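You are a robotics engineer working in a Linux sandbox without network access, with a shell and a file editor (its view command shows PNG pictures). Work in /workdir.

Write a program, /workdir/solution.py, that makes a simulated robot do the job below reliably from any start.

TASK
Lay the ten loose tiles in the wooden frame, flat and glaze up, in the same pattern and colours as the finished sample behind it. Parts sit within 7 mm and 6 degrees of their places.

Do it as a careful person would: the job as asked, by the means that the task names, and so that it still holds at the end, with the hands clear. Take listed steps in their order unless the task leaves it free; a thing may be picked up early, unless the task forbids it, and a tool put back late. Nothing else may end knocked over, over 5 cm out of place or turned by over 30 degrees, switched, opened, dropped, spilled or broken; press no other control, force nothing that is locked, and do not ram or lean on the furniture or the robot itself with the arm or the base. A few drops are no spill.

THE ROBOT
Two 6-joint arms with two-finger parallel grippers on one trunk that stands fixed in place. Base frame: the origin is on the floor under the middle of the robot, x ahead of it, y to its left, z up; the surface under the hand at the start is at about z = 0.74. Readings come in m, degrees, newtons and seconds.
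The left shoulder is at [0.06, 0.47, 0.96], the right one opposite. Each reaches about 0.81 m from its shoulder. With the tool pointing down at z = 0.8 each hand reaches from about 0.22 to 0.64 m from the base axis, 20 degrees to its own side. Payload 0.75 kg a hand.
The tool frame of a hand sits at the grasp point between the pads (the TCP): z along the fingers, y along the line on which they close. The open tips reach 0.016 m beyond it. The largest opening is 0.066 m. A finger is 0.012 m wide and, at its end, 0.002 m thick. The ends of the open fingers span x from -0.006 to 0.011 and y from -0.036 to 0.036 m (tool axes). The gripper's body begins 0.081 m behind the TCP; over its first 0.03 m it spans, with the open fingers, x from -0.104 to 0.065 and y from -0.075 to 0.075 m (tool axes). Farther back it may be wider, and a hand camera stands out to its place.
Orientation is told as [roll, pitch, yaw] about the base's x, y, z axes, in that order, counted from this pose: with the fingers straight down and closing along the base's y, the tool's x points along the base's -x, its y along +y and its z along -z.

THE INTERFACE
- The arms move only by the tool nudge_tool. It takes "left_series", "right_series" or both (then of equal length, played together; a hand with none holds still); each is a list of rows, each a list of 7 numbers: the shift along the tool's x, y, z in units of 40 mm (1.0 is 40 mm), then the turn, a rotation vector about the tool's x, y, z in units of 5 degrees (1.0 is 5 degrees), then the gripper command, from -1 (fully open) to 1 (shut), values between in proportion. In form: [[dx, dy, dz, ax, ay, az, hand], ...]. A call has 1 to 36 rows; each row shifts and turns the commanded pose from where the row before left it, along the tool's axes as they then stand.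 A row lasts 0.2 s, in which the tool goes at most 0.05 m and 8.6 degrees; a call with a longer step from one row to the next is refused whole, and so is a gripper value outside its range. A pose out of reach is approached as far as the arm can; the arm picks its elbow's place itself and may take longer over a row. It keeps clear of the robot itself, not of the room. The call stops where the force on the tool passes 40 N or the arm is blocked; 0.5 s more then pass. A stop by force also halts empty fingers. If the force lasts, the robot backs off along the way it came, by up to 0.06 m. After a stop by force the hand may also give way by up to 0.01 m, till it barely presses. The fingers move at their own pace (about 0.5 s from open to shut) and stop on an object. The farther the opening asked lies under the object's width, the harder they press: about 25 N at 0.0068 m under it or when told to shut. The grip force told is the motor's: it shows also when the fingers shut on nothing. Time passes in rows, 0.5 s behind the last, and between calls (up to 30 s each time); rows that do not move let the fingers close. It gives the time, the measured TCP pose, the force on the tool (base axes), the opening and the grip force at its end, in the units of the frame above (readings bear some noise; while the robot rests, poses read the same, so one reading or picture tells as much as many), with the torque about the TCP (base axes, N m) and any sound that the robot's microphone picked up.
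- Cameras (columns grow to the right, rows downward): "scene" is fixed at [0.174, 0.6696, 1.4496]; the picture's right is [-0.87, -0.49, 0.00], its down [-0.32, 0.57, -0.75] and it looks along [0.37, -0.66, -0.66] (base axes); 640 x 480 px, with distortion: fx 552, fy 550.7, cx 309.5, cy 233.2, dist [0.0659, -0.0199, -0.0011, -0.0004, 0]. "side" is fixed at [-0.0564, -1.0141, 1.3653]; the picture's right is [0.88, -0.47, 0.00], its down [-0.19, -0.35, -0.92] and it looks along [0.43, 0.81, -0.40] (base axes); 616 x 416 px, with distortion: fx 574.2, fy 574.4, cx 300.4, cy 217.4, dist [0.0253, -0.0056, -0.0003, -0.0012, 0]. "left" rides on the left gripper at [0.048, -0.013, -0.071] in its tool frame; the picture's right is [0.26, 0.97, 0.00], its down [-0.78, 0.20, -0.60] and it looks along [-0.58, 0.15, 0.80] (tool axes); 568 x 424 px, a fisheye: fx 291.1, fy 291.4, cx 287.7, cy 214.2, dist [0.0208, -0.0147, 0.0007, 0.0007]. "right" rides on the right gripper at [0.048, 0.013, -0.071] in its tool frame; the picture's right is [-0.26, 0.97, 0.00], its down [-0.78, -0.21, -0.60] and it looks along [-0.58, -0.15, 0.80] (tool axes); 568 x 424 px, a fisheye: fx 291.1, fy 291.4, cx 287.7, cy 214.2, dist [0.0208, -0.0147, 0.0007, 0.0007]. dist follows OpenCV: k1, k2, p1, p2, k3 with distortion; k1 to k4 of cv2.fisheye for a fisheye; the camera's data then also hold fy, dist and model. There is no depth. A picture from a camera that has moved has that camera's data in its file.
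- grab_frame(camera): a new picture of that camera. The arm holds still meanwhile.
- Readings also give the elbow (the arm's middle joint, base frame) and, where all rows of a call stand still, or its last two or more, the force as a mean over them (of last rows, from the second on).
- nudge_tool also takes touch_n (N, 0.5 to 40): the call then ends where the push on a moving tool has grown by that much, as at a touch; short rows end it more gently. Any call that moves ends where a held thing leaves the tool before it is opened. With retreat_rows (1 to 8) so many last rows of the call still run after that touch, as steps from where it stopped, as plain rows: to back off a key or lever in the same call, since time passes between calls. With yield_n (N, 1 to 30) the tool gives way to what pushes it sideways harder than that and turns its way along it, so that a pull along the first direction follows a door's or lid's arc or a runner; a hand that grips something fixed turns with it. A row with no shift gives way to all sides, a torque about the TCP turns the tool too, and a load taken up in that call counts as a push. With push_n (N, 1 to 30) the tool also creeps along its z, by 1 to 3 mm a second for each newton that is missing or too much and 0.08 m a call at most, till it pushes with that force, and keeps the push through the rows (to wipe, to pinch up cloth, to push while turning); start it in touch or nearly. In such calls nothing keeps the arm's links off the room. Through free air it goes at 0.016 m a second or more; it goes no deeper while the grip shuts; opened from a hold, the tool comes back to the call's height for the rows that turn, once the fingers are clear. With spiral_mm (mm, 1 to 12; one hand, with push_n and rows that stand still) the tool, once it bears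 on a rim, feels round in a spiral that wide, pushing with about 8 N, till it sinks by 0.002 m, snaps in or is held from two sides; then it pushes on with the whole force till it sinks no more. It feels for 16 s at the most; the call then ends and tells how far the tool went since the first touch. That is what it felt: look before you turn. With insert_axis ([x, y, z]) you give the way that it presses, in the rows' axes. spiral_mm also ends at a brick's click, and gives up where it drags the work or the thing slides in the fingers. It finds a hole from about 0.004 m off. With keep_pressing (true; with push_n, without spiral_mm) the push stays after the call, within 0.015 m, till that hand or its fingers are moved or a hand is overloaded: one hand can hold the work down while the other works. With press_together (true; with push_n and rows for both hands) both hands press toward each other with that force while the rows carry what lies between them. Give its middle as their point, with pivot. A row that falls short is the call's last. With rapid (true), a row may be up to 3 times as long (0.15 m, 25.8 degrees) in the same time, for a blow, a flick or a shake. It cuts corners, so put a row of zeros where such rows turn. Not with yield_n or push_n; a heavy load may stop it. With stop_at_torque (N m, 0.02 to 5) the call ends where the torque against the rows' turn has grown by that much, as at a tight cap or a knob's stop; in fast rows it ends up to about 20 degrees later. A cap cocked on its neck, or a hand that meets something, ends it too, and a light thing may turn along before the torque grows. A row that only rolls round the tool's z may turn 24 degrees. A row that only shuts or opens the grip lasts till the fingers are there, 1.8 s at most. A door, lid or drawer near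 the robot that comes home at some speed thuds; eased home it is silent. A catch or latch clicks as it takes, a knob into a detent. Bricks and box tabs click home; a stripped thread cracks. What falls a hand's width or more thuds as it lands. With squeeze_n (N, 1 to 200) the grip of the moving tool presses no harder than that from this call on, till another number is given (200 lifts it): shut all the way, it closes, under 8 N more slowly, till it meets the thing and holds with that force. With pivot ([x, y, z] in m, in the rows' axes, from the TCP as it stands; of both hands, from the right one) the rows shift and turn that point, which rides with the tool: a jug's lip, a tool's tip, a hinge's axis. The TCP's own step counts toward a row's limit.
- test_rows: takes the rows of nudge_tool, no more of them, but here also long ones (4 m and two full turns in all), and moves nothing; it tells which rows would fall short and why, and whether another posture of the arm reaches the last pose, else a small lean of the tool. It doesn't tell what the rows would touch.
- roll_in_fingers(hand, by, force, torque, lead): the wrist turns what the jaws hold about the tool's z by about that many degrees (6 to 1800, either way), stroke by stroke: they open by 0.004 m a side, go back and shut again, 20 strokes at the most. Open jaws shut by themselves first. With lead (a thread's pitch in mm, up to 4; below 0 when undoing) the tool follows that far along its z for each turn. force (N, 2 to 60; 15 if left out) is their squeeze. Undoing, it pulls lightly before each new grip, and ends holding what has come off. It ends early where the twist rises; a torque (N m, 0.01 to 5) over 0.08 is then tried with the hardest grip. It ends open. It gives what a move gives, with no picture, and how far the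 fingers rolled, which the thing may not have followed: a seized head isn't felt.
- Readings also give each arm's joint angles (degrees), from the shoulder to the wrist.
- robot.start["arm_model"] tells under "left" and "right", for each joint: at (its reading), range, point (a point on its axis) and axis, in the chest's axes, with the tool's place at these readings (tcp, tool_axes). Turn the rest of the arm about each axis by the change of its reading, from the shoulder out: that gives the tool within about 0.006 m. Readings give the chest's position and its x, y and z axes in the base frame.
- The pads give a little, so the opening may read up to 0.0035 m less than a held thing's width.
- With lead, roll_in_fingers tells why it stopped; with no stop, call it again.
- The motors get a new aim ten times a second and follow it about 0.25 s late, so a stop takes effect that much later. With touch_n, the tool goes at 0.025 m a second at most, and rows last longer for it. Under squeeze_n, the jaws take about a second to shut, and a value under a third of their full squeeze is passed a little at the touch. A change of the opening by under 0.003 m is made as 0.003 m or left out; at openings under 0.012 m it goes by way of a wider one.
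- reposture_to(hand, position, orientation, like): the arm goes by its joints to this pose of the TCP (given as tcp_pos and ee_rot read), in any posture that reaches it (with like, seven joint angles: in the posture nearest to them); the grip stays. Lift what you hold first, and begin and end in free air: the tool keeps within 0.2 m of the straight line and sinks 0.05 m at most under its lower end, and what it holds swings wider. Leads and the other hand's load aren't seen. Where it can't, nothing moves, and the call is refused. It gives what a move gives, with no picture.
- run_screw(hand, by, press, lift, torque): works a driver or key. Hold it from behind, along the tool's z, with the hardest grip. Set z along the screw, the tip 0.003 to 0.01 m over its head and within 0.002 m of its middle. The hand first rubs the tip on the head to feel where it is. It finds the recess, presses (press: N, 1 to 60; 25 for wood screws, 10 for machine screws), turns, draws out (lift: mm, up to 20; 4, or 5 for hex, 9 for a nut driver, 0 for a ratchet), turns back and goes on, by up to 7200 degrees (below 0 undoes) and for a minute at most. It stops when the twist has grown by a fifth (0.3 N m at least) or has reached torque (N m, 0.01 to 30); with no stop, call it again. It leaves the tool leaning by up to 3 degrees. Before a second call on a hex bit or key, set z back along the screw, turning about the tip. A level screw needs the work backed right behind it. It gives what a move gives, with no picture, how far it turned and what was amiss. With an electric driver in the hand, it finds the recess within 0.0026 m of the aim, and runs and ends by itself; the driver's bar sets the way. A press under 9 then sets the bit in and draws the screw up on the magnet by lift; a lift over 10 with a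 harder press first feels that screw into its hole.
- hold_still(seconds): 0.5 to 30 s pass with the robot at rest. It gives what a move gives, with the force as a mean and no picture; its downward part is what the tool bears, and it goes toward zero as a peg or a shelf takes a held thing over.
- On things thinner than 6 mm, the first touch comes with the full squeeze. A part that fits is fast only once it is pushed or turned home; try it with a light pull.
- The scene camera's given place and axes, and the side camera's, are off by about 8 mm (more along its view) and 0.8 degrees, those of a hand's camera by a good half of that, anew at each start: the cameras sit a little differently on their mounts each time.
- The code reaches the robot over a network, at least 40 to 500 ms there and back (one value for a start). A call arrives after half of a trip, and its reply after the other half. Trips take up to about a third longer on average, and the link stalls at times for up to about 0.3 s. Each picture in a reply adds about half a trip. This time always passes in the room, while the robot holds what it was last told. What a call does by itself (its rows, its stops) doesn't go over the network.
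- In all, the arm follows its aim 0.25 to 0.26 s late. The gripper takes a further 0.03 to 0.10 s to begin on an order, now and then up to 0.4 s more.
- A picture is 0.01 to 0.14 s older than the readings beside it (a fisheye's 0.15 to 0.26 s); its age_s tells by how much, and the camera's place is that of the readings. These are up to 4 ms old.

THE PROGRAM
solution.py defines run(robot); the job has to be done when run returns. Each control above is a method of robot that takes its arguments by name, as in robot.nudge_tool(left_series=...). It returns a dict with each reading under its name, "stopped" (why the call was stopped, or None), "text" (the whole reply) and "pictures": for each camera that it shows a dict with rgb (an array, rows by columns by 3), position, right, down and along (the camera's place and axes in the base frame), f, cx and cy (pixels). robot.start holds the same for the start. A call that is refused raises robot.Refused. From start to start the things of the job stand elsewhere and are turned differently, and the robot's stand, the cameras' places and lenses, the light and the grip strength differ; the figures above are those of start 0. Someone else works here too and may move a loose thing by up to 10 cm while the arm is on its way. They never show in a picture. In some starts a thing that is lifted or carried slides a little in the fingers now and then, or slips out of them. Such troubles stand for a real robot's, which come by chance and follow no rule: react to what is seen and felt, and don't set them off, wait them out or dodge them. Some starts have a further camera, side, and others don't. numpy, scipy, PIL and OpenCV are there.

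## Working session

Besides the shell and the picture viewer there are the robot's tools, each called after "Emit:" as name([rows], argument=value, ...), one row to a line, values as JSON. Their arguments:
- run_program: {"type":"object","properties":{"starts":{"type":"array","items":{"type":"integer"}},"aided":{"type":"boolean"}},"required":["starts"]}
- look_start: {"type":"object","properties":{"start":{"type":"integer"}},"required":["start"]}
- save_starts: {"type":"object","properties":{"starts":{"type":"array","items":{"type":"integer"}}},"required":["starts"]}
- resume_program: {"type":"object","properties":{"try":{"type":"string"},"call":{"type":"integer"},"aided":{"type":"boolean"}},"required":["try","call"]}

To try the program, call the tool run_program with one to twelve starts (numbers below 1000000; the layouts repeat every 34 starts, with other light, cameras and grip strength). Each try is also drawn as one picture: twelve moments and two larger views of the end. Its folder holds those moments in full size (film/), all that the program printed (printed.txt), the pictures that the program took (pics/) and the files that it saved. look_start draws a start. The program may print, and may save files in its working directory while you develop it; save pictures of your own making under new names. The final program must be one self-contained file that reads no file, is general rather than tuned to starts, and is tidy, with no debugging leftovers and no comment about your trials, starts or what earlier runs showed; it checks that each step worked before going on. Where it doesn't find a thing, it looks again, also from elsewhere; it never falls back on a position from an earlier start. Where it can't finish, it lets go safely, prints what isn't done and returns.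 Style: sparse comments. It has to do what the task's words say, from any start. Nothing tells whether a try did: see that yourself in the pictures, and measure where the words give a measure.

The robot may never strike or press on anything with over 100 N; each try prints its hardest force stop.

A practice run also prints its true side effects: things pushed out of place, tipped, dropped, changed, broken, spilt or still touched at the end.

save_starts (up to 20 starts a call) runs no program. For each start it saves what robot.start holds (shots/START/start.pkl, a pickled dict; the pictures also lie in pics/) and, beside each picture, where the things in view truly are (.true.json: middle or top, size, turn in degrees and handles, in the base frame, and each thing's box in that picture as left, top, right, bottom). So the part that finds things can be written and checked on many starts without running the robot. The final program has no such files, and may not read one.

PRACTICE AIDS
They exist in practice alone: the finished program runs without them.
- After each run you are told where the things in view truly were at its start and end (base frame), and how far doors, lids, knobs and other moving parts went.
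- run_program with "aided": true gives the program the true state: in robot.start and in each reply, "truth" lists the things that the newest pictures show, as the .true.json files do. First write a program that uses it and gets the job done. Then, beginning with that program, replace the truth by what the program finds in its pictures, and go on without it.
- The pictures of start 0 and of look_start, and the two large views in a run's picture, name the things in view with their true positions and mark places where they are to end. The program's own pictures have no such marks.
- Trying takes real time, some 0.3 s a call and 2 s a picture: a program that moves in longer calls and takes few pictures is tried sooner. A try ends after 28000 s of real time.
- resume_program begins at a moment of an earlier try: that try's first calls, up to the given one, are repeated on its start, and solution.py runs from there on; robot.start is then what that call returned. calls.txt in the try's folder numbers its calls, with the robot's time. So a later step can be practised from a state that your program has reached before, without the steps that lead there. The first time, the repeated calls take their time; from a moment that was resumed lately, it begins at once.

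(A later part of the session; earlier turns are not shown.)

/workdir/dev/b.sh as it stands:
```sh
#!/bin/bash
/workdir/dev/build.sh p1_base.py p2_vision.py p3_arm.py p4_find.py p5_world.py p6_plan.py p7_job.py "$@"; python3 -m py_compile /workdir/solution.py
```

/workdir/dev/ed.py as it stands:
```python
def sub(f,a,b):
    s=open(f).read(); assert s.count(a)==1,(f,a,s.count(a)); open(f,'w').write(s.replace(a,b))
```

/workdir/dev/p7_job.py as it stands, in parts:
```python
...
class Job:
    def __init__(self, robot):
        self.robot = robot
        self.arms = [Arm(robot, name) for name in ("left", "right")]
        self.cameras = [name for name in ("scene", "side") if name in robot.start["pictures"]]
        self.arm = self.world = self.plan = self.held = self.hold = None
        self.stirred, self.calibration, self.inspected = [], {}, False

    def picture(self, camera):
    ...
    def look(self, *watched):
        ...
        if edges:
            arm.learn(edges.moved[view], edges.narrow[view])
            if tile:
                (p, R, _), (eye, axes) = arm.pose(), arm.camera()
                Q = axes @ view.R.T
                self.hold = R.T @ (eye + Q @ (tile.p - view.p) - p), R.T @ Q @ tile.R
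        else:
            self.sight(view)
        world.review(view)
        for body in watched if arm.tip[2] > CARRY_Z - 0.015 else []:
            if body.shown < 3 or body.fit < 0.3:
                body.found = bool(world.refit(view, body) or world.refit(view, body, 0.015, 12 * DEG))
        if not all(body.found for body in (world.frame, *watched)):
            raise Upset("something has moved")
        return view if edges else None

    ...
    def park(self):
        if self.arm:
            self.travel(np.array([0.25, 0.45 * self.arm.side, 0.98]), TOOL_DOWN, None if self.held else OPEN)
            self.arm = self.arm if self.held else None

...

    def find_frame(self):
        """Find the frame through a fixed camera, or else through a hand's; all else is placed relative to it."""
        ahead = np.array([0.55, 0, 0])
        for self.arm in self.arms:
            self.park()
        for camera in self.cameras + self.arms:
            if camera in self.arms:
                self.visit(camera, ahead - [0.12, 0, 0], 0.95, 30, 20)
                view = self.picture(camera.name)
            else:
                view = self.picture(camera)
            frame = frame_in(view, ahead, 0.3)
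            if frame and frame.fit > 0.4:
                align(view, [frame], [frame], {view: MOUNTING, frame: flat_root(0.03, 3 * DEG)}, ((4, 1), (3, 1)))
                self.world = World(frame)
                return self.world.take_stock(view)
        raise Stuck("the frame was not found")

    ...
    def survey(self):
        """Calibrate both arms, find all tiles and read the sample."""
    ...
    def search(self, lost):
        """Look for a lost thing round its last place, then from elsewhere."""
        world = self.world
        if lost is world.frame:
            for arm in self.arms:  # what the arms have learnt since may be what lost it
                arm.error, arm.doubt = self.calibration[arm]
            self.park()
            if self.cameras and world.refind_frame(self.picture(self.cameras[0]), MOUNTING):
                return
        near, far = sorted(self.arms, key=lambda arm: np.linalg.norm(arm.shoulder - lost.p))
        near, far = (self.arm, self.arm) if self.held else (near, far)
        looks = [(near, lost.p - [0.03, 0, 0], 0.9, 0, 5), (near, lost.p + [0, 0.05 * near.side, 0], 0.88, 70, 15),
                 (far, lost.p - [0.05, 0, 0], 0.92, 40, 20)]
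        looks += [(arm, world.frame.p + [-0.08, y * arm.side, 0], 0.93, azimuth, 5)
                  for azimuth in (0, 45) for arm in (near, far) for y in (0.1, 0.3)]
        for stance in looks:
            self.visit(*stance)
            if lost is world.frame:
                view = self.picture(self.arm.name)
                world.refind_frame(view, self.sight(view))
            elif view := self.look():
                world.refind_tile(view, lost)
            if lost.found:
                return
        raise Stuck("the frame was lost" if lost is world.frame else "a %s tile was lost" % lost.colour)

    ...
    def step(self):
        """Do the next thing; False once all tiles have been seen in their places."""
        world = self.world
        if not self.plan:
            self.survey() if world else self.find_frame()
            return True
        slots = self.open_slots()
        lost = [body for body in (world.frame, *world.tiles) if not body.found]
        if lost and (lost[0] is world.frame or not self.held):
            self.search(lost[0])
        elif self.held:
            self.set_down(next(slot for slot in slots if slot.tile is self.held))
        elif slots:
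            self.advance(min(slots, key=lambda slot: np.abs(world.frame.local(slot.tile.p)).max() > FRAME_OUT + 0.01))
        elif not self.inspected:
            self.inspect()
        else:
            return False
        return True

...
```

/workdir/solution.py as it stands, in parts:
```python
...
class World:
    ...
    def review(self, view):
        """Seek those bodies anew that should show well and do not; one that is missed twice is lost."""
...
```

```bash
cd /workdir/dev; grep -nE "NOFIT|PERTURB|UPSET|SEARCH frame" ../runs/028_start120/log.txt | cut -c1-150 | sed -E 's/^[0-9]+://' | head -60
```

```text
[69 111s] PERTURB arms
[71 117s] UPSET the tile lies otherwise than thought
[112 159s] PERTURB frame [-14.05, -14.23, 0.0]
[114 163s] UPSET the tile lies otherwise than thought
[160 212s] PERTURB arms
[209 271s] PERTURB frame [-13.6, -48.1, 0.0]
[212 282s]   look r NOFIT tip [-72.9, -207.6, 39.7] W2#5(-88.9,-209.1,-7.0 y83.4 t0.0 fit0.60/13) true+(-7.1,-32.9,0.0 y1.6 t0)
[212 282s] UPSET the tile lies otherwise than thought
[214 285s]   look r NOFIT tip [-72.6, -207.3, 39.8]
[216 286s]   look r NOFIT tip [-86.4, -208.3, 39.7] W2#5(-88.9,-209.1,-7.0 y83.4 t0.0 fit0.58/13) true+(-7.1,-32.9,0.0 y1.6 t0)
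[220 291s]   look r NOFIT tip [-88.2, -209.5, -7.1] W2#5(-88.7,-197.0,-7.0 y84.7 t0.0 fit0.50/54) true+(-7.3,-45.0,0.0 y0.3 t0)
[220 291s] UPSET the fingers are not round the tile
[222 293s]   look r NOFIT tip [-87.8, -209.6, 40.6]
[224 295s]   look r NOFIT tip [-88.4, -196.8, 37.7] W2#5(-90.2,-209.3,-7.0 y83.6 t0.0 fit0.50/14) true+(-5.8,-32.7,0.0 y1.4 t0)
[224 295s] UPSET the tile lies otherwise than thought
[226 297s]   look r NOFIT tip [-89.0, -196.7, 39.3]
[226 297s] PERTURB arms
[228 299s]   look r NOFIT tip [-89.3, -208.7, 39.8] W2#5(-98.9,-211.3,-7.0 y83.6 t0.0 fit0.47/13) true+(2.9,-30.7,0.0 y1.4 t0)
[228 299s] UPSET the tile lies otherwise than thought
[230 301s]   look r NOFIT tip [-89.5, -208.8, 39.9]
[232 302s]   look r NOFIT tip [-98.4, -210.5, 38.5] W2#5(-98.9,-211.3,-7.0 y83.6 t0.0 fit0.44/13) true+(2.9,-30.7,0.0 y1.4 t0)
[238 309s]   look r NOFIT tip [-99.2, -211.1, -7.0] W2#5(-98.9,-211.3,-7.0 y83.6 t0.0 fit0.12/45) true+(2.9,-30.7,0.0 y1.4 t0)
[242 316s] UPSET stopped in row 11 (right hand): the held thing left the tool; the commanded pose is now the measured one
[249 329s]   look r NOFIT tip [-102.4, -231.6, 40.8] W2#5(-103.9,-233.1,-7.0 y54.0 t0.0 fit0.43/14) true+(3.9,-4.9,0.0 y-1.0 t0)
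[253 334s]   look r NOFIT tip [-103.7, -233.6, -6.4] W2#5(-103.9,-233.1,-7.0 y54.0 t0.0 fit0.04/41) true+(3.9,-4.9,0.0 y-1.0 t0)
[255 336s] UPSET the grasp failed
[257 338s]   look r NOFIT tip [-100.9, -233.0, 37.8]
[259 341s]   look r NOFIT tip [-108.7, -244.4, 40.4] W2#5(-109.1,-244.9,-7.0 y57.5 t0.0 fit0.51/13) true+(23.1,-0.1,0.0 y-1.5 t0)
[263 345s]   look r NOFIT tip [-109.4, -244.3, -7.1] W2#5(-109.1,-244.9,-7.0 y57.5 t0.0 fit0.00/26) true+(23.1,-0.1,0.0 y-1.5 t0)
[266 348s]   look r NOFIT tip [-105.7, -243.3, 39.2] W2#5(-106.0,-243.9,39.3 y58.0 t6.0 fit0.42/25) true+(19.0,2.9,2.7 y-4.0 t8)
[282 368s] UPSET the tile is not over its place
[284 370s]   look r NOFIT tip [-46.7, -76.8, 37.2] W2#5(-46.7,-75.9,34.5 y-1.0 t12.1 fit0.16/15) true+(0.7,-4.1,-1.5 y-2.0 t9)
[293 380s] UPSET the tile is not over its place
[295 382s]   look r NOFIT tip [-45.9, -76.0, 37.2] W2#5(-47.9,-74.8,34.2 y-1.0 t11.1 fit0.19/36) true+(0.9,-4.2,-1.2 y-3.0 t9)
[297 384s]   look r NOFIT tip [-49.6, -76.6, 37.9] W2#5(-52.2,-75.4,35.3 y-0.3 t0.2 fit0.15/27) true+(2.2,-3.6,-4.3 y-2.7 t19)
[307 394s] UPSET the tile is not over its place
[309 396s]   look r NOFIT tip [-48.1, -75.4, 38.1] W2#5(-48.9,-74.2,36.1 y0.5 t12.7 fit0.13/28) true+(0.9,-2.8,-4.1 y-2.5 t15)
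[311 398s]   look r NOFIT tip [-51.9, -73.9, 38.1] W2#5(-53.1,-72.8,36.2 y0.5 t0.2 fit0.23/22) true+(0.1,-4.2,-9.2 y-3.5 t27)
[314 402s] UPSET stopped in row 2 (right hand): the held thing left the tool; the commanded pose is now the measured one
[316 404s]   look r NOFIT tip [-43.9, -75.8, 48.4]
[319 408s]   look r NOFIT tip [-1.3, -51.5, 134.7]
[321 412s]   look r NOFIT tip [27.2, -103.1, 115.1]
[327 436s]   look r NOFIT tip [-31.4, -17.7, 135.1]
[329 440s] UPSET something has moved
[329 440s]   look r NOFIT tip [35.1, -35.2, 116.5]
[330 442s] SEARCH frame(0.0,0.0,0.0 y0.0 t0.0 fit0.13/83)LOST
```

```bash
cd /workdir/dev; cat > tmp_e.py <<'E'
from ed import sub
sub('p7_job.py','''        self.stirred, self.calibration, self.inspected = [], {}, False
''','''        self.calibration = {arm: (arm.error, arm.doubt) for arm in self.arms}
        self.stirred, self.blind, self.inspected = [], 0, False
''')
sub('p7_job.py','''        world.review(view)
''','''        world.review(view)
        self.blind = 0 if edges or not self.plan else self.blind + 1
        world.frame.found &= self.blind < 3
''')
sub('p7_job.py','''            for arm in self.arms:  # what the arms have learnt since may be what lost it
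                arm.error, arm.doubt = self.calibration[arm]
            self.park()
''','''            self.forget()
            self.park()
''')
sub('p7_job.py','''    def find_frame(self):''','''    def forget(self):
        """Drop what the arms have learnt since their calibration, as a false fit may have misled them."""
        self.blind = 0
        for arm in self.arms:
            arm.error, arm.doubt = self.calibration[arm]

    def find_frame(self):''')
sub('p7_job.py','''        ahead = np.array([0.55, 0, 0])
''','''        ahead = np.array([0.55, 0, 0])
        self.forget()
''')
sub('p7_job.py','self.survey() if world else self.find_frame()','self.survey() if world and world.frame.found else self.find_frame()')
E
python3 tmp_e.py; ./b.sh; cd ..; wc solution.py; grep -nE "truth|pickle|open\(|dbg|log\(" solution.py; python3 -m pyflakes solution.py 2>&1 | head; awk 'length>140' solution.py | wc -l; head -12 solution.py; cat dev/build.sh
```

```text
  1920  12715 100642 solution.py
196:    return np.log(np.asarray(rgb, np.float32) + 14) @ TONE
575:        """How much reach is left at this pose, as read and in truth; low down, the shoulder's limit cuts it short."""
python3.13: No module named pyflakes
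1
import collections
import functools
import itertools

import cv2
import numpy as np
from scipy.optimize import linear_sum_assignment
from scipy.spatial.transform import Rotation

DEG = np.pi / 180
UP, LEVEL = np.array([0.0, 0.0, 1.0]), np.array([1.0, 1.0, 0.0])
CORNERS = np.array(list(itertools.product((-1, 1), repeat=3)))
#!/bin/bash
cd /workdir/dev; python3 - "$@" <<'PY'
import sys
open('/workdir/solution.py','w').write('\n\n\n'.join(open(f).read().strip('\n') for f in sys.argv[1:])+'\n')
PY
```

```bash
cd /workdir/dev; cat b.sh; wc -l p*.py ../solution.py; awk 'length>130 {print FILENAME": "FNR": "length}' p?_*.py; grep -n "truth" p?_*.py
```

```text
#!/bin/bash
/workdir/dev/build.sh p1_base.py p2_vision.py p3_arm.py p4_find.py p5_world.py p6_plan.py p7_job.py "$@"; python3 -m py_compile /workdir/solution.py
   188 p1_base.py
   241 p2_vision.py
   283 p3_arm.py
   179 p4_find.py
   220 p5_world.py
   343 p6_plan.py
   454 p7_job.py
    49 pf.py
    16 pf2.py
    15 pf3.py
  1920 ../solution.py
  3908 total
p3_arm.py: 253: 131
p5_world.py: 6: 131
p5_world.py: 46: 133
p5_world.py: 118: 132
p5_world.py: 143: 137
p5_world.py: 152: 133
p5_world.py: 203: 139
p6_plan.py: 83: 134
p6_plan.py: 99: 131
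p6_plan.py: 120: 132
p6_plan.py: 137: 135
p6_plan.py: 176: 138
p6_plan.py: 183: 133
p6_plan.py: 214: 132
p6_plan.py: 224: 135
p6_plan.py: 226: 141
p6_plan.py: 298: 137
p6_plan.py: 337: 132
p7_job.py: 437: 135
p3_arm.py:142:        """How much reach is left at this pose, as read and in truth; low down, the shoulder's limit cuts it short."""
```

```bash
cd /workdir/dev; cat p7_job.py
```

```text
MOUNTING = full_root(0.008, 0.8 * DEG)


class Job:
    def __init__(self, robot):
        self.robot = robot
        self.arms = [Arm(robot, name) for name in ("left", "right")]
        self.cameras = [name for name in ("scene", "side") if name in robot.start["pictures"]]
        self.arm = self.world = self.plan = self.held = self.hold = None
        self.calibration = {arm: (arm.error, arm.doubt) for arm in self.arms}
        self.stirred, self.blind, self.inspected = [], 0, False

    def picture(self, camera):
        return View(self.robot.grab_frame(camera=camera)["pictures"][camera])

    def glance(self, camera):
        """Look through a fixed camera."""
        view, world = self.picture(camera), self.world
        align(view, world.bodies, world.bodies, {view: full_root(0.014, DEG)}, ((30, 100), (6, 10), (3, 1)))
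        return view if world.observe(view, full_root(0.003, 0.2 * DEG), []) else None

    def carry(self):
        """Put the held tile where the hand has it."""
        p, R, _ = self.arm.pose()
        self.held.p, self.held.R = p + R @ self.hold[0], R @ self.hold[1]

    def sight(self, view):
        """Put the working hand's view, and with it any held tile, where the arm's model has them."""
        if self.held:
            self.carry()
            self.held.carrier = view
        return self.arm.sight(view)

    def orient(self, view):
        """Seek a view more widely if it fits its surroundings poorly, and take over a clearly better fit."""
        arm, bodies = self.arm, self.world.bodies
        steady = [body for body in bodies if body is self.world.frame or body not in (self.held, *self.stirred)]

        def seek(*levels):
            edges = align(view, bodies, steady, {view: self.sight(view)}, levels)
            return edges.fit.sum() / (edges.count + 20) if edges else 0, edges

        near = seek((16, 20), (5, 1), (3, 1))[0] if self.plan else 0
        if near < 0.55:
            doubt, arm.doubt = arm.doubt, arm.doubt + np.diag(10 * arm.PLAY) ** 2 * bool(self.plan)
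            far, edges = seek((70, 300), (16, 30), (5, 1), (3, 1))
            if far > max(near + 0.08, 0.45 if self.plan else 0.28):
                return arm.learn(edges.moved[view])
            arm.doubt = doubt

    def look(self, *watched):
        """Look through the working hand's camera and bring the arm's model and the world up to date."""
        arm, world, tile = self.arm, self.world, self.held
        view = self.picture(arm.name)
        if tile and arm.gap < WIDTH - 0.01:
            self.let_slip()
            raise Upset("the tile slipped out")
        self.orient(view)
        root, held = self.sight(view), None
        if tile:
            held = tile, world.refit_held(view, tile, arm.tip, arm.pose()[1][:, 1])
        for other in self.stirred:
            world.refit(view, other)
        near = [body for body in world.bodies if any(np.linalg.norm(body.p - other.p) < 0.2 for other in self.stirred)]
        edges = world.observe(view, root, [*watched, *near] if self.plan else world.bodies, held)
        self.stirred = []
        if edges:
            arm.learn(edges.moved[view], edges.narrow[view])
            if tile:
                (p, R, _), (eye, axes) = arm.pose(), arm.camera()
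                Q = axes @ view.R.T
                self.hold = R.T @ (eye + Q @ (tile.p - view.p) - p), R.T @ Q @ tile.R
        else:
            self.sight(view)
        world.review(view)
        self.blind = 0 if edges or not self.plan else self.blind + 1
        world.frame.found &= self.blind < 3
        for body in watched if arm.tip[2] > CARRY_Z - 0.015 else []:
            if body.shown < 3 or body.fit < 0.3:
                body.found = bool(world.refit(view, body) or world.refit(view, body, 0.015, 12 * DEG))
        if not all(body.found for body in (world.frame, *watched)):
            raise Upset("something has moved")
        return view if edges else None

    def let_slip(self):
        tile, self.held = self.held, None
        tile.p, tile.found, tile.carrier = self.arm.tip * LEVEL + UP * FLOOR_Z, False, None

    def travel(self, tip, R, opening=None):
        """Rise, cross high enough over everything and come down to a pose."""
        arm, path = self.arm, None
        if arm.adrift:
            arm.anchor()
        boxes = self.world.boxes(self.held) if self.world else []
        points = hand_points(OPEN, 0.005)
        if self.held:
            points = np.vstack([points, self.hold[0] + self.held.corners @ self.hold[1].T])
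        if opening is not None and arm.tip[2] < CARRY_Z - 0.012:
            self.rise()
        arm.grip = arm.grip if opening is None else opening
        for height in (CARRY_Z, 0.825, 0.86, 0.91):
            over = np.r_[tip[:2], max(tip[2], height)]
            if path and not arm.postures(over, R):
                break
            up = arm.line(arm.tip + UP * max(height - arm.tip[2], 0), 0.012)
            across = arm.route(over, R, up[-1])
            path = up + up[-1:] + across + (across[-1:] + arm.route(tip, R, across[-1], 0.015) if over[2] > tip[2] else [])
            if min(clearance(p + points @ Q.T, boxes) for p, Q, _ in map(arm.pose, across)) > 0.009:
                break
        arm.follow(path)

    def rise(self, back=np.zeros(3)):
        """Back off and lift the hand straight up to carrying height."""
        arm = self.arm
        tip = arm.tip + back
        up = arm.line(tip) if back.any() else []
        arm.follow(up + [arm.approach(np.r_[tip[:2], z], arm.pose()[1], arm.q, [0, 1, 2])
                         for z in np.linspace(tip[2], max(CARRY_Z, tip[2]), 5)[1:]])

    def settle(self, point, R, offset=np.zeros(3), slack=0.001, free=True):
        """Bring a point that rides with the hand to a place: with the wrist if need be, then finely without it."""
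        arm = self.arm
        p, Q, _ = arm.pose()
        twist = turn_of(R @ Q.T)
        if free and (abs(twist[2]) > DEG or np.linalg.norm(twist) > 2.5 * DEG or np.linalg.norm(point - Q @ offset - p) > 0.015):
            arm.follow(arm.route(point - R @ offset + UP * 0.004, R, arm.q, 0.01))
        for _ in range(2):
            p, Q, _ = arm.pose()
            if np.linalg.norm(point - Q @ offset - p) > slack:
                arm.follow(arm.line(point - Q @ offset), free)

    def park(self):
        if self.arm:
            self.travel(np.array([0.25, 0.45 * self.arm.side, 0.98]), TOOL_DOWN, None if self.held else OPEN)
            self.arm = self.arm if self.held else None

    def use(self, arm):
        if arm is not self.arm:
            self.park()
            self.arm = arm

    def visit(self, arm, spot, height, azimuth, lean):
        """Hold the open hand over a spot, or as near to it as the arm reaches."""
        self.use(arm)
        tip, R = np.r_[spot[:2], height], leaning(-arm.side * azimuth * DEG, lean * DEG)
        while arm.spare(tip, R) < 0.02:
            tip = tip + 0.01 * heading(bearing(arm.shoulder - tip))
        self.travel(tip, R, None if self.held else OPEN)

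    def forget(self):
        """Drop what the arms have learnt since their calibration, as a false fit may have misled them."""
        self.blind = 0
        for arm in self.arms:
            arm.error, arm.doubt = self.calibration[arm]

    def find_frame(self):
        """Find the frame through a fixed camera, or else through a hand's; all else is placed relative to it."""
        ahead = np.array([0.55, 0, 0])
        self.forget()
        for self.arm in self.arms:
            self.park()
        for camera in self.cameras + self.arms:
            if camera in self.arms:
                self.visit(camera, ahead - [0.12, 0, 0], 0.95, 30, 20)
                view = self.picture(camera.name)
            else:
                view = self.picture(camera)
            frame = frame_in(view, ahead, 0.3)
            if frame and frame.fit > 0.4:
                align(view, [frame], [frame], {view: MOUNTING, frame: flat_root(0.03, 3 * DEG)}, ((4, 1), (3, 1)))
                self.world = World(frame)
                return self.world.take_stock(view)
        raise Stuck("the frame was not found")

    def calibrate(self, arm):
        """Learn an arm's errors from several views of the kit, and where its camera sees its fingers."""
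        views = []
        for x, y, *stance in ((-0.09, 0.26, 0.92, 0, 0), (-0.07, 0.09, 0.88, 20, 30), (-0.06, 0.22, 0.84, 90, 35),
                              (-0.15, 0.2, 0.9, 30, 0), (-0.1, 0.3, 0.88, -30, 10)):
            self.visit(arm, self.world.frame.p + [x, y * arm.side, 0], *stance)
            if view := self.look():
                self.world.take_stock(view)
                views.append(view)
            if len(views) > 2 and (tip := seen_tip(views, arm)) is not None:
                arm.learn_tip(tip)
                self.calibration[arm] = arm.error, arm.doubt
                return arm.find_origin(self.world.frame.p + [-0.05, 0.17 * arm.side, 0.05])
        raise Stuck("the %s hand could not be placed" % arm.name)

    def survey(self):
        """Calibrate both arms, find all tiles and read the sample."""
        world = self.world
        for arm in self.arms:
            self.calibrate(arm)
        more = itertools.product(((0.9, -30, 10), (0.86, 50, 25), (0.95, 0, -10)), (0.34, 0.18), self.arms)
        for camera in [*self.cameras, *more]:
            if len(world.readings) > 1 and world.pattern()[1] == 0:
                break
            if camera in self.cameras:
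                self.park()
                view = self.glance(camera)
            else:
                stance, y, arm = camera
                self.visit(arm, world.frame.p + [-0.06, y * arm.side, 0], *stance)
                view = self.look()
            if view:
                world.take_stock(view)
        slots, doubts = world.pattern()
        if doubts > 2:
            raise Stuck("the tiles and the sample could not be matched")
        for slot in slots:
            slot.tile.paint(2.0 * (np.array(COLOURS) == slot.colour))
        world.tiles = world.bodies[1:]
        self.plan = Planner(world, self.arms, slots)

    def search(self, lost):
        """Look for a lost thing round its last place, then from elsewhere."""
        world = self.world
        if lost is world.frame:
            self.forget()
            self.park()
            if self.cameras and world.refind_frame(self.picture(self.cameras[0]), MOUNTING):
                return
        near, far = sorted(self.arms, key=lambda arm: np.linalg.norm(arm.shoulder - lost.p))
        near, far = (self.arm, self.arm) if self.held else (near, far)
        looks = [(near, lost.p - [0.03, 0, 0], 0.9, 0, 5), (near, lost.p + [0, 0.05 * near.side, 0], 0.88, 70, 15),
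                 (far, lost.p - [0.05, 0, 0], 0.92, 40, 20)]
        looks += [(arm, world.frame.p + [-0.08, y * arm.side, 0], 0.93, azimuth, 5)
                  for azimuth in (0, 45) for arm in (near, far) for y in (0.1, 0.3)]
        for stance in looks:
            self.visit(*stance)
            if lost is world.frame:
                view = self.picture(self.arm.name)
                world.refind_frame(view, self.sight(view))
            elif view := self.look():
                world.refind_tile(view, lost)
            if lost.found:
                return
        raise Stuck("the frame was lost" if lost is world.frame else "a %s tile was lost" % lost.colour)

    def hover(self, arm, tile, tip, R, opening):
        """Go over the place of a grasp or push and check that the tile is still as planned for."""
        before = tile.place(tile.corners)
        self.use(arm)
        self.travel(np.r_[tip[:2], max(CARRY_Z, tip[2] + 0.025)], R, opening)
        self.look(tile)
        if np.abs(tile.place(tile.corners) - before).max() > 0.005:
            raise Upset("the tile lies otherwise than thought")

    def pick(self, grasp):
        arm, tile = grasp.arm, grasp.tile
        self.hover(arm, tile, tile.place(grasp.point), tile.R @ grasp.axes, grasp.opening)
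        tip, R = tile.place(grasp.point), tile.R @ grasp.axes
        self.settle(tip + UP * 0.011, R, slack=0.0015)
        self.stirred = [tile]
        for _ in range(3):
            self.settle(tip, R, slack=0.0012, free=False)
            self.look(tile)
            tip, miss = tile.place(grasp.point), tile.place(grasp.point) - arm.tip
            if np.linalg.norm(miss) > 0.009:
                raise Upset("the fingers are not round the tile")
            if abs(miss[2]) < 0.0015 and np.linalg.norm(miss) < 0.003:
                break
        arm.fingers(0)
        if not WIDTH - 0.005 < arm.gap < WIDTH + 0.004:
            self.stirred = [tile]
            arm.fingers(grasp.opening)
            raise Upset("the grasp failed")
        p, R, _ = arm.pose()
        self.held, self.hold = tile, (R.T @ (tile.p - p) * [1, 0, 1], R.T @ tile.R)
        tile.carrier = None
        self.rise()
        self.look()

    def release_height(self, landing):
        """How far over its landing a tile has to be let go for the opening fingers to clear everything."""
        points = np.vstack([hand_points(WIDTH), hand_points(RELEASE)]) - self.hold[0]
        lifts = np.arange(0.002, 0.03, 0.0005)
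        clear = clearance(landing.place + lifts[:, None, None] * UP + points @ landing.R.T, self.world.boxes(self.held)) > 0.0016
        return lifts[clear].min(initial=lifts[-1])

    def set_down(self, slot):
        arm, tile, plan = self.arm, self.held, self.plan

        def aim(before=None):
            places, yaws, costs, lined = plan.spots(slot)
            costs = costs + (60 * np.linalg.norm(places - before.place, axis=1) if before else 0)
            landing = plan.landing(arm, tile, self.hold, (places, yaws, costs, lined), arm.pose()[1], 0 if before else 0.0015)
            if landing.cost == np.inf:
                raise Stuck("there is no place to set a tile down")
            return landing

        def miss(landing):
            p, R, _ = arm.pose()
            offsets = self.hold[0] + tile.corners @ self.hold[1].T
            return np.abs((p + offsets @ R.T - landing.place - (offsets - self.hold[0]) @ landing.R.T)[:, :2]).max()

        landing = aim()
        self.travel((landing.place - landing.R @ self.hold[0]) * LEVEL + UP * CARRY_Z, landing.R)
        self.look()
        landing = aim(landing)
        for hovering in (True, False):
            for _ in range(3):
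                if miss(landing) > (0.03 if hovering else 0.004):
                    raise Upset("the tile is not over its place")
                lift = self.release_height(plan.snug(arm, slot, landing, self.hold))
                self.settle(landing.place + UP * (max(lift + 0.004, THICK + 0.0035) if hovering else lift),
                            landing.R, self.hold[0], 0.0008, hovering)
                self.look()
                landing = aim(landing)
                if miss(landing) < (0.0014 if hovering else 0.002):
                    break
        for _ in range(2):
            snug = plan.snug(arm, slot, landing, self.hold)
            if np.abs(snug.place - tile.p)[:2].max() > 0.001:
                self.settle(snug.place + UP * self.release_height(snug), snug.R, self.hold[0], 0.0008, False)
                self.look()
        self.carry()
        self.world.lay(tile)
        self.held, self.stirred = None, [tile]
        arm.fingers(RELEASE)
        self.rise()
        self.look(tile)

    def push(self, push):
        arm, tile, frame = push.arm, push.tile, self.world.frame

        def start():
            depth = tile.half[2] - push.contact[2]
            return tile.place(push.contact - push.way * push.standoff) - nose(push.axes, depth, tile.R @ push.normal)

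        self.hover(arm, tile, start(), push.axes, 0)
        self.settle(start() + UP * 0.01, push.axes, slack=0.0015)
        self.settle(start(), push.axes, free=False)
        self.look(tile)
        self.stirred = [tile]
        if arm.tip[2] > start()[2] + 0.003:
            raise Upset("the fingers did not get down beside the tile")
        way, touch = tile.R @ push.way, tile.place(push.contact)
        length = max((frame.place(push.end) - touch) @ way, 0)
        for stage in np.linspace(0, length, int(length / 0.012) + 2)[1:].tolist() + [length]:
            p, R, _ = arm.pose()
            goal = touch + way * stage - nose(R, tile.half[2] - push.contact[2], tile.R @ push.normal)
            if (goal - p) @ way > 0.001:
                arm.follow(arm.line(goal, 0.004), False)
            if (goal - arm.tip) @ way > 0.007:
                break
        tile.p = tile.p + way * LEVEL * max(stage - (goal - arm.tip) @ way, 0)
        self.rise(-way * 0.003)
        self.look(tile)

    def recover(self):
        """Get the hand up and clear after an upset, and see how things stand."""
        arm = self.arm
        if self.held and arm.gap < WIDTH - 0.01:
            self.let_slip()
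        self.rise()
        if self.plan and self.world.frame.found:
            self.look()

    def advance(self, slot):
        self.plan.arm, self.inspected = self.arm, False
        slot.tries += 1
        if slot.tries > 30:
            raise Stuck("%s would not go in" % slot)
        move = self.plan.next_move(slot)
        if isinstance(move, Push):
            self.push(move)
        elif move:
            self.pick(move)
        elif self.world.seated(slot, *LOOSE):
            slot.done = True
        else:
            slot.tries += 3
            slot.tile.found = False

    def inspect(self):
        """Look the finished work over with both hands; it takes both views to tell a propped tile from a shifted one."""
        world, views = self.world, []
        for arm in sorted(self.arms, key=lambda arm: arm is not self.arm):
            self.visit(arm, world.frame.p + [-0.04, 0.05 * arm.side, 0], 0.87, 45, 25)
            self.stirred = list(world.tiles)
            views.append(self.look())
        if not all(views):
            raise Upset("the work could not be checked")
        align(views[0], world.bodies, world.bodies, {views[0]: full_root(0.001, 0.3 * DEG)}, ((5, 1), (3, 1)))
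        for tile in world.bodies[1:]:
            tile.found = bool(world.refit(views[1], tile, 0.004, 3 * DEG, views[0]))
        self.inspected = True

    def open_slots(self):
        for slot in self.plan.slots:
            bounds = LIMIT if slot.tries > 20 else LOOSE if slot.done or slot.tries > 5 else TIGHT
            slot.done = self.world.seated(slot, *bounds) and slot.tile is not self.held
        return [slot for slot in self.plan.slots if not slot.done]

    def step(self):
        """Do the next thing; False once all tiles have been seen in their places."""
        world = self.world
        if not self.plan:
            self.survey() if world and world.frame.found else self.find_frame()
            return True
        slots = self.open_slots()
        lost = [body for body in (world.frame, *world.tiles) if not body.found]
        if lost and (lost[0] is world.frame or not self.held):
            self.search(lost[0])
        elif self.held:
            self.set_down(next(slot for slot in slots if slot.tile is self.held))
        elif slots:
            self.advance(min(slots, key=lambda slot: np.abs(world.frame.local(slot.tile.p)).max() > FRAME_OUT + 0.01))
        elif not self.inspected:
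            self.inspect()
        else:
            return False
        return True

    def work(self, step, tries):
        """Repeat a step until it says that it is through, recovering from upsets."""
        upset = False
        for _ in range(tries):
            try:
                if upset and self.arm:
                    self.recover()
                upset = False
                if not step():
                    return
            except (Upset, self.robot.Refused):
                upset = True
        raise Stuck("too many steps went wrong")

    def withdraw(self):
        """Set down anything held where the hand is and take the hand away."""
        if self.held:
            arm = self.arm
            for _ in range(3):
                self.carry()
                arm.follow(arm.line(arm.tip - UP * np.clip(self.world.support(self.held) - 0.003, 0, self.held.p[2] - BOARD_Z)), False)
            arm.fingers(RELEASE)
            self.held = None
        self.park()


def run(robot):
    job = Job(robot)
    try:
        job.work(job.step, 250)
        print("All tiles are laid.")
    except Stuck as trouble:
        left = [str(slot) for slot in job.open_slots()] if job.plan else ["all tiles"]
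        print("Stopped, as %s. Not laid: %s." % (trouble, "; ".join(left) or "none"))
    try:
        job.work(job.withdraw, 4)
    except Stuck:
        print("The hand could not be taken away.")
```

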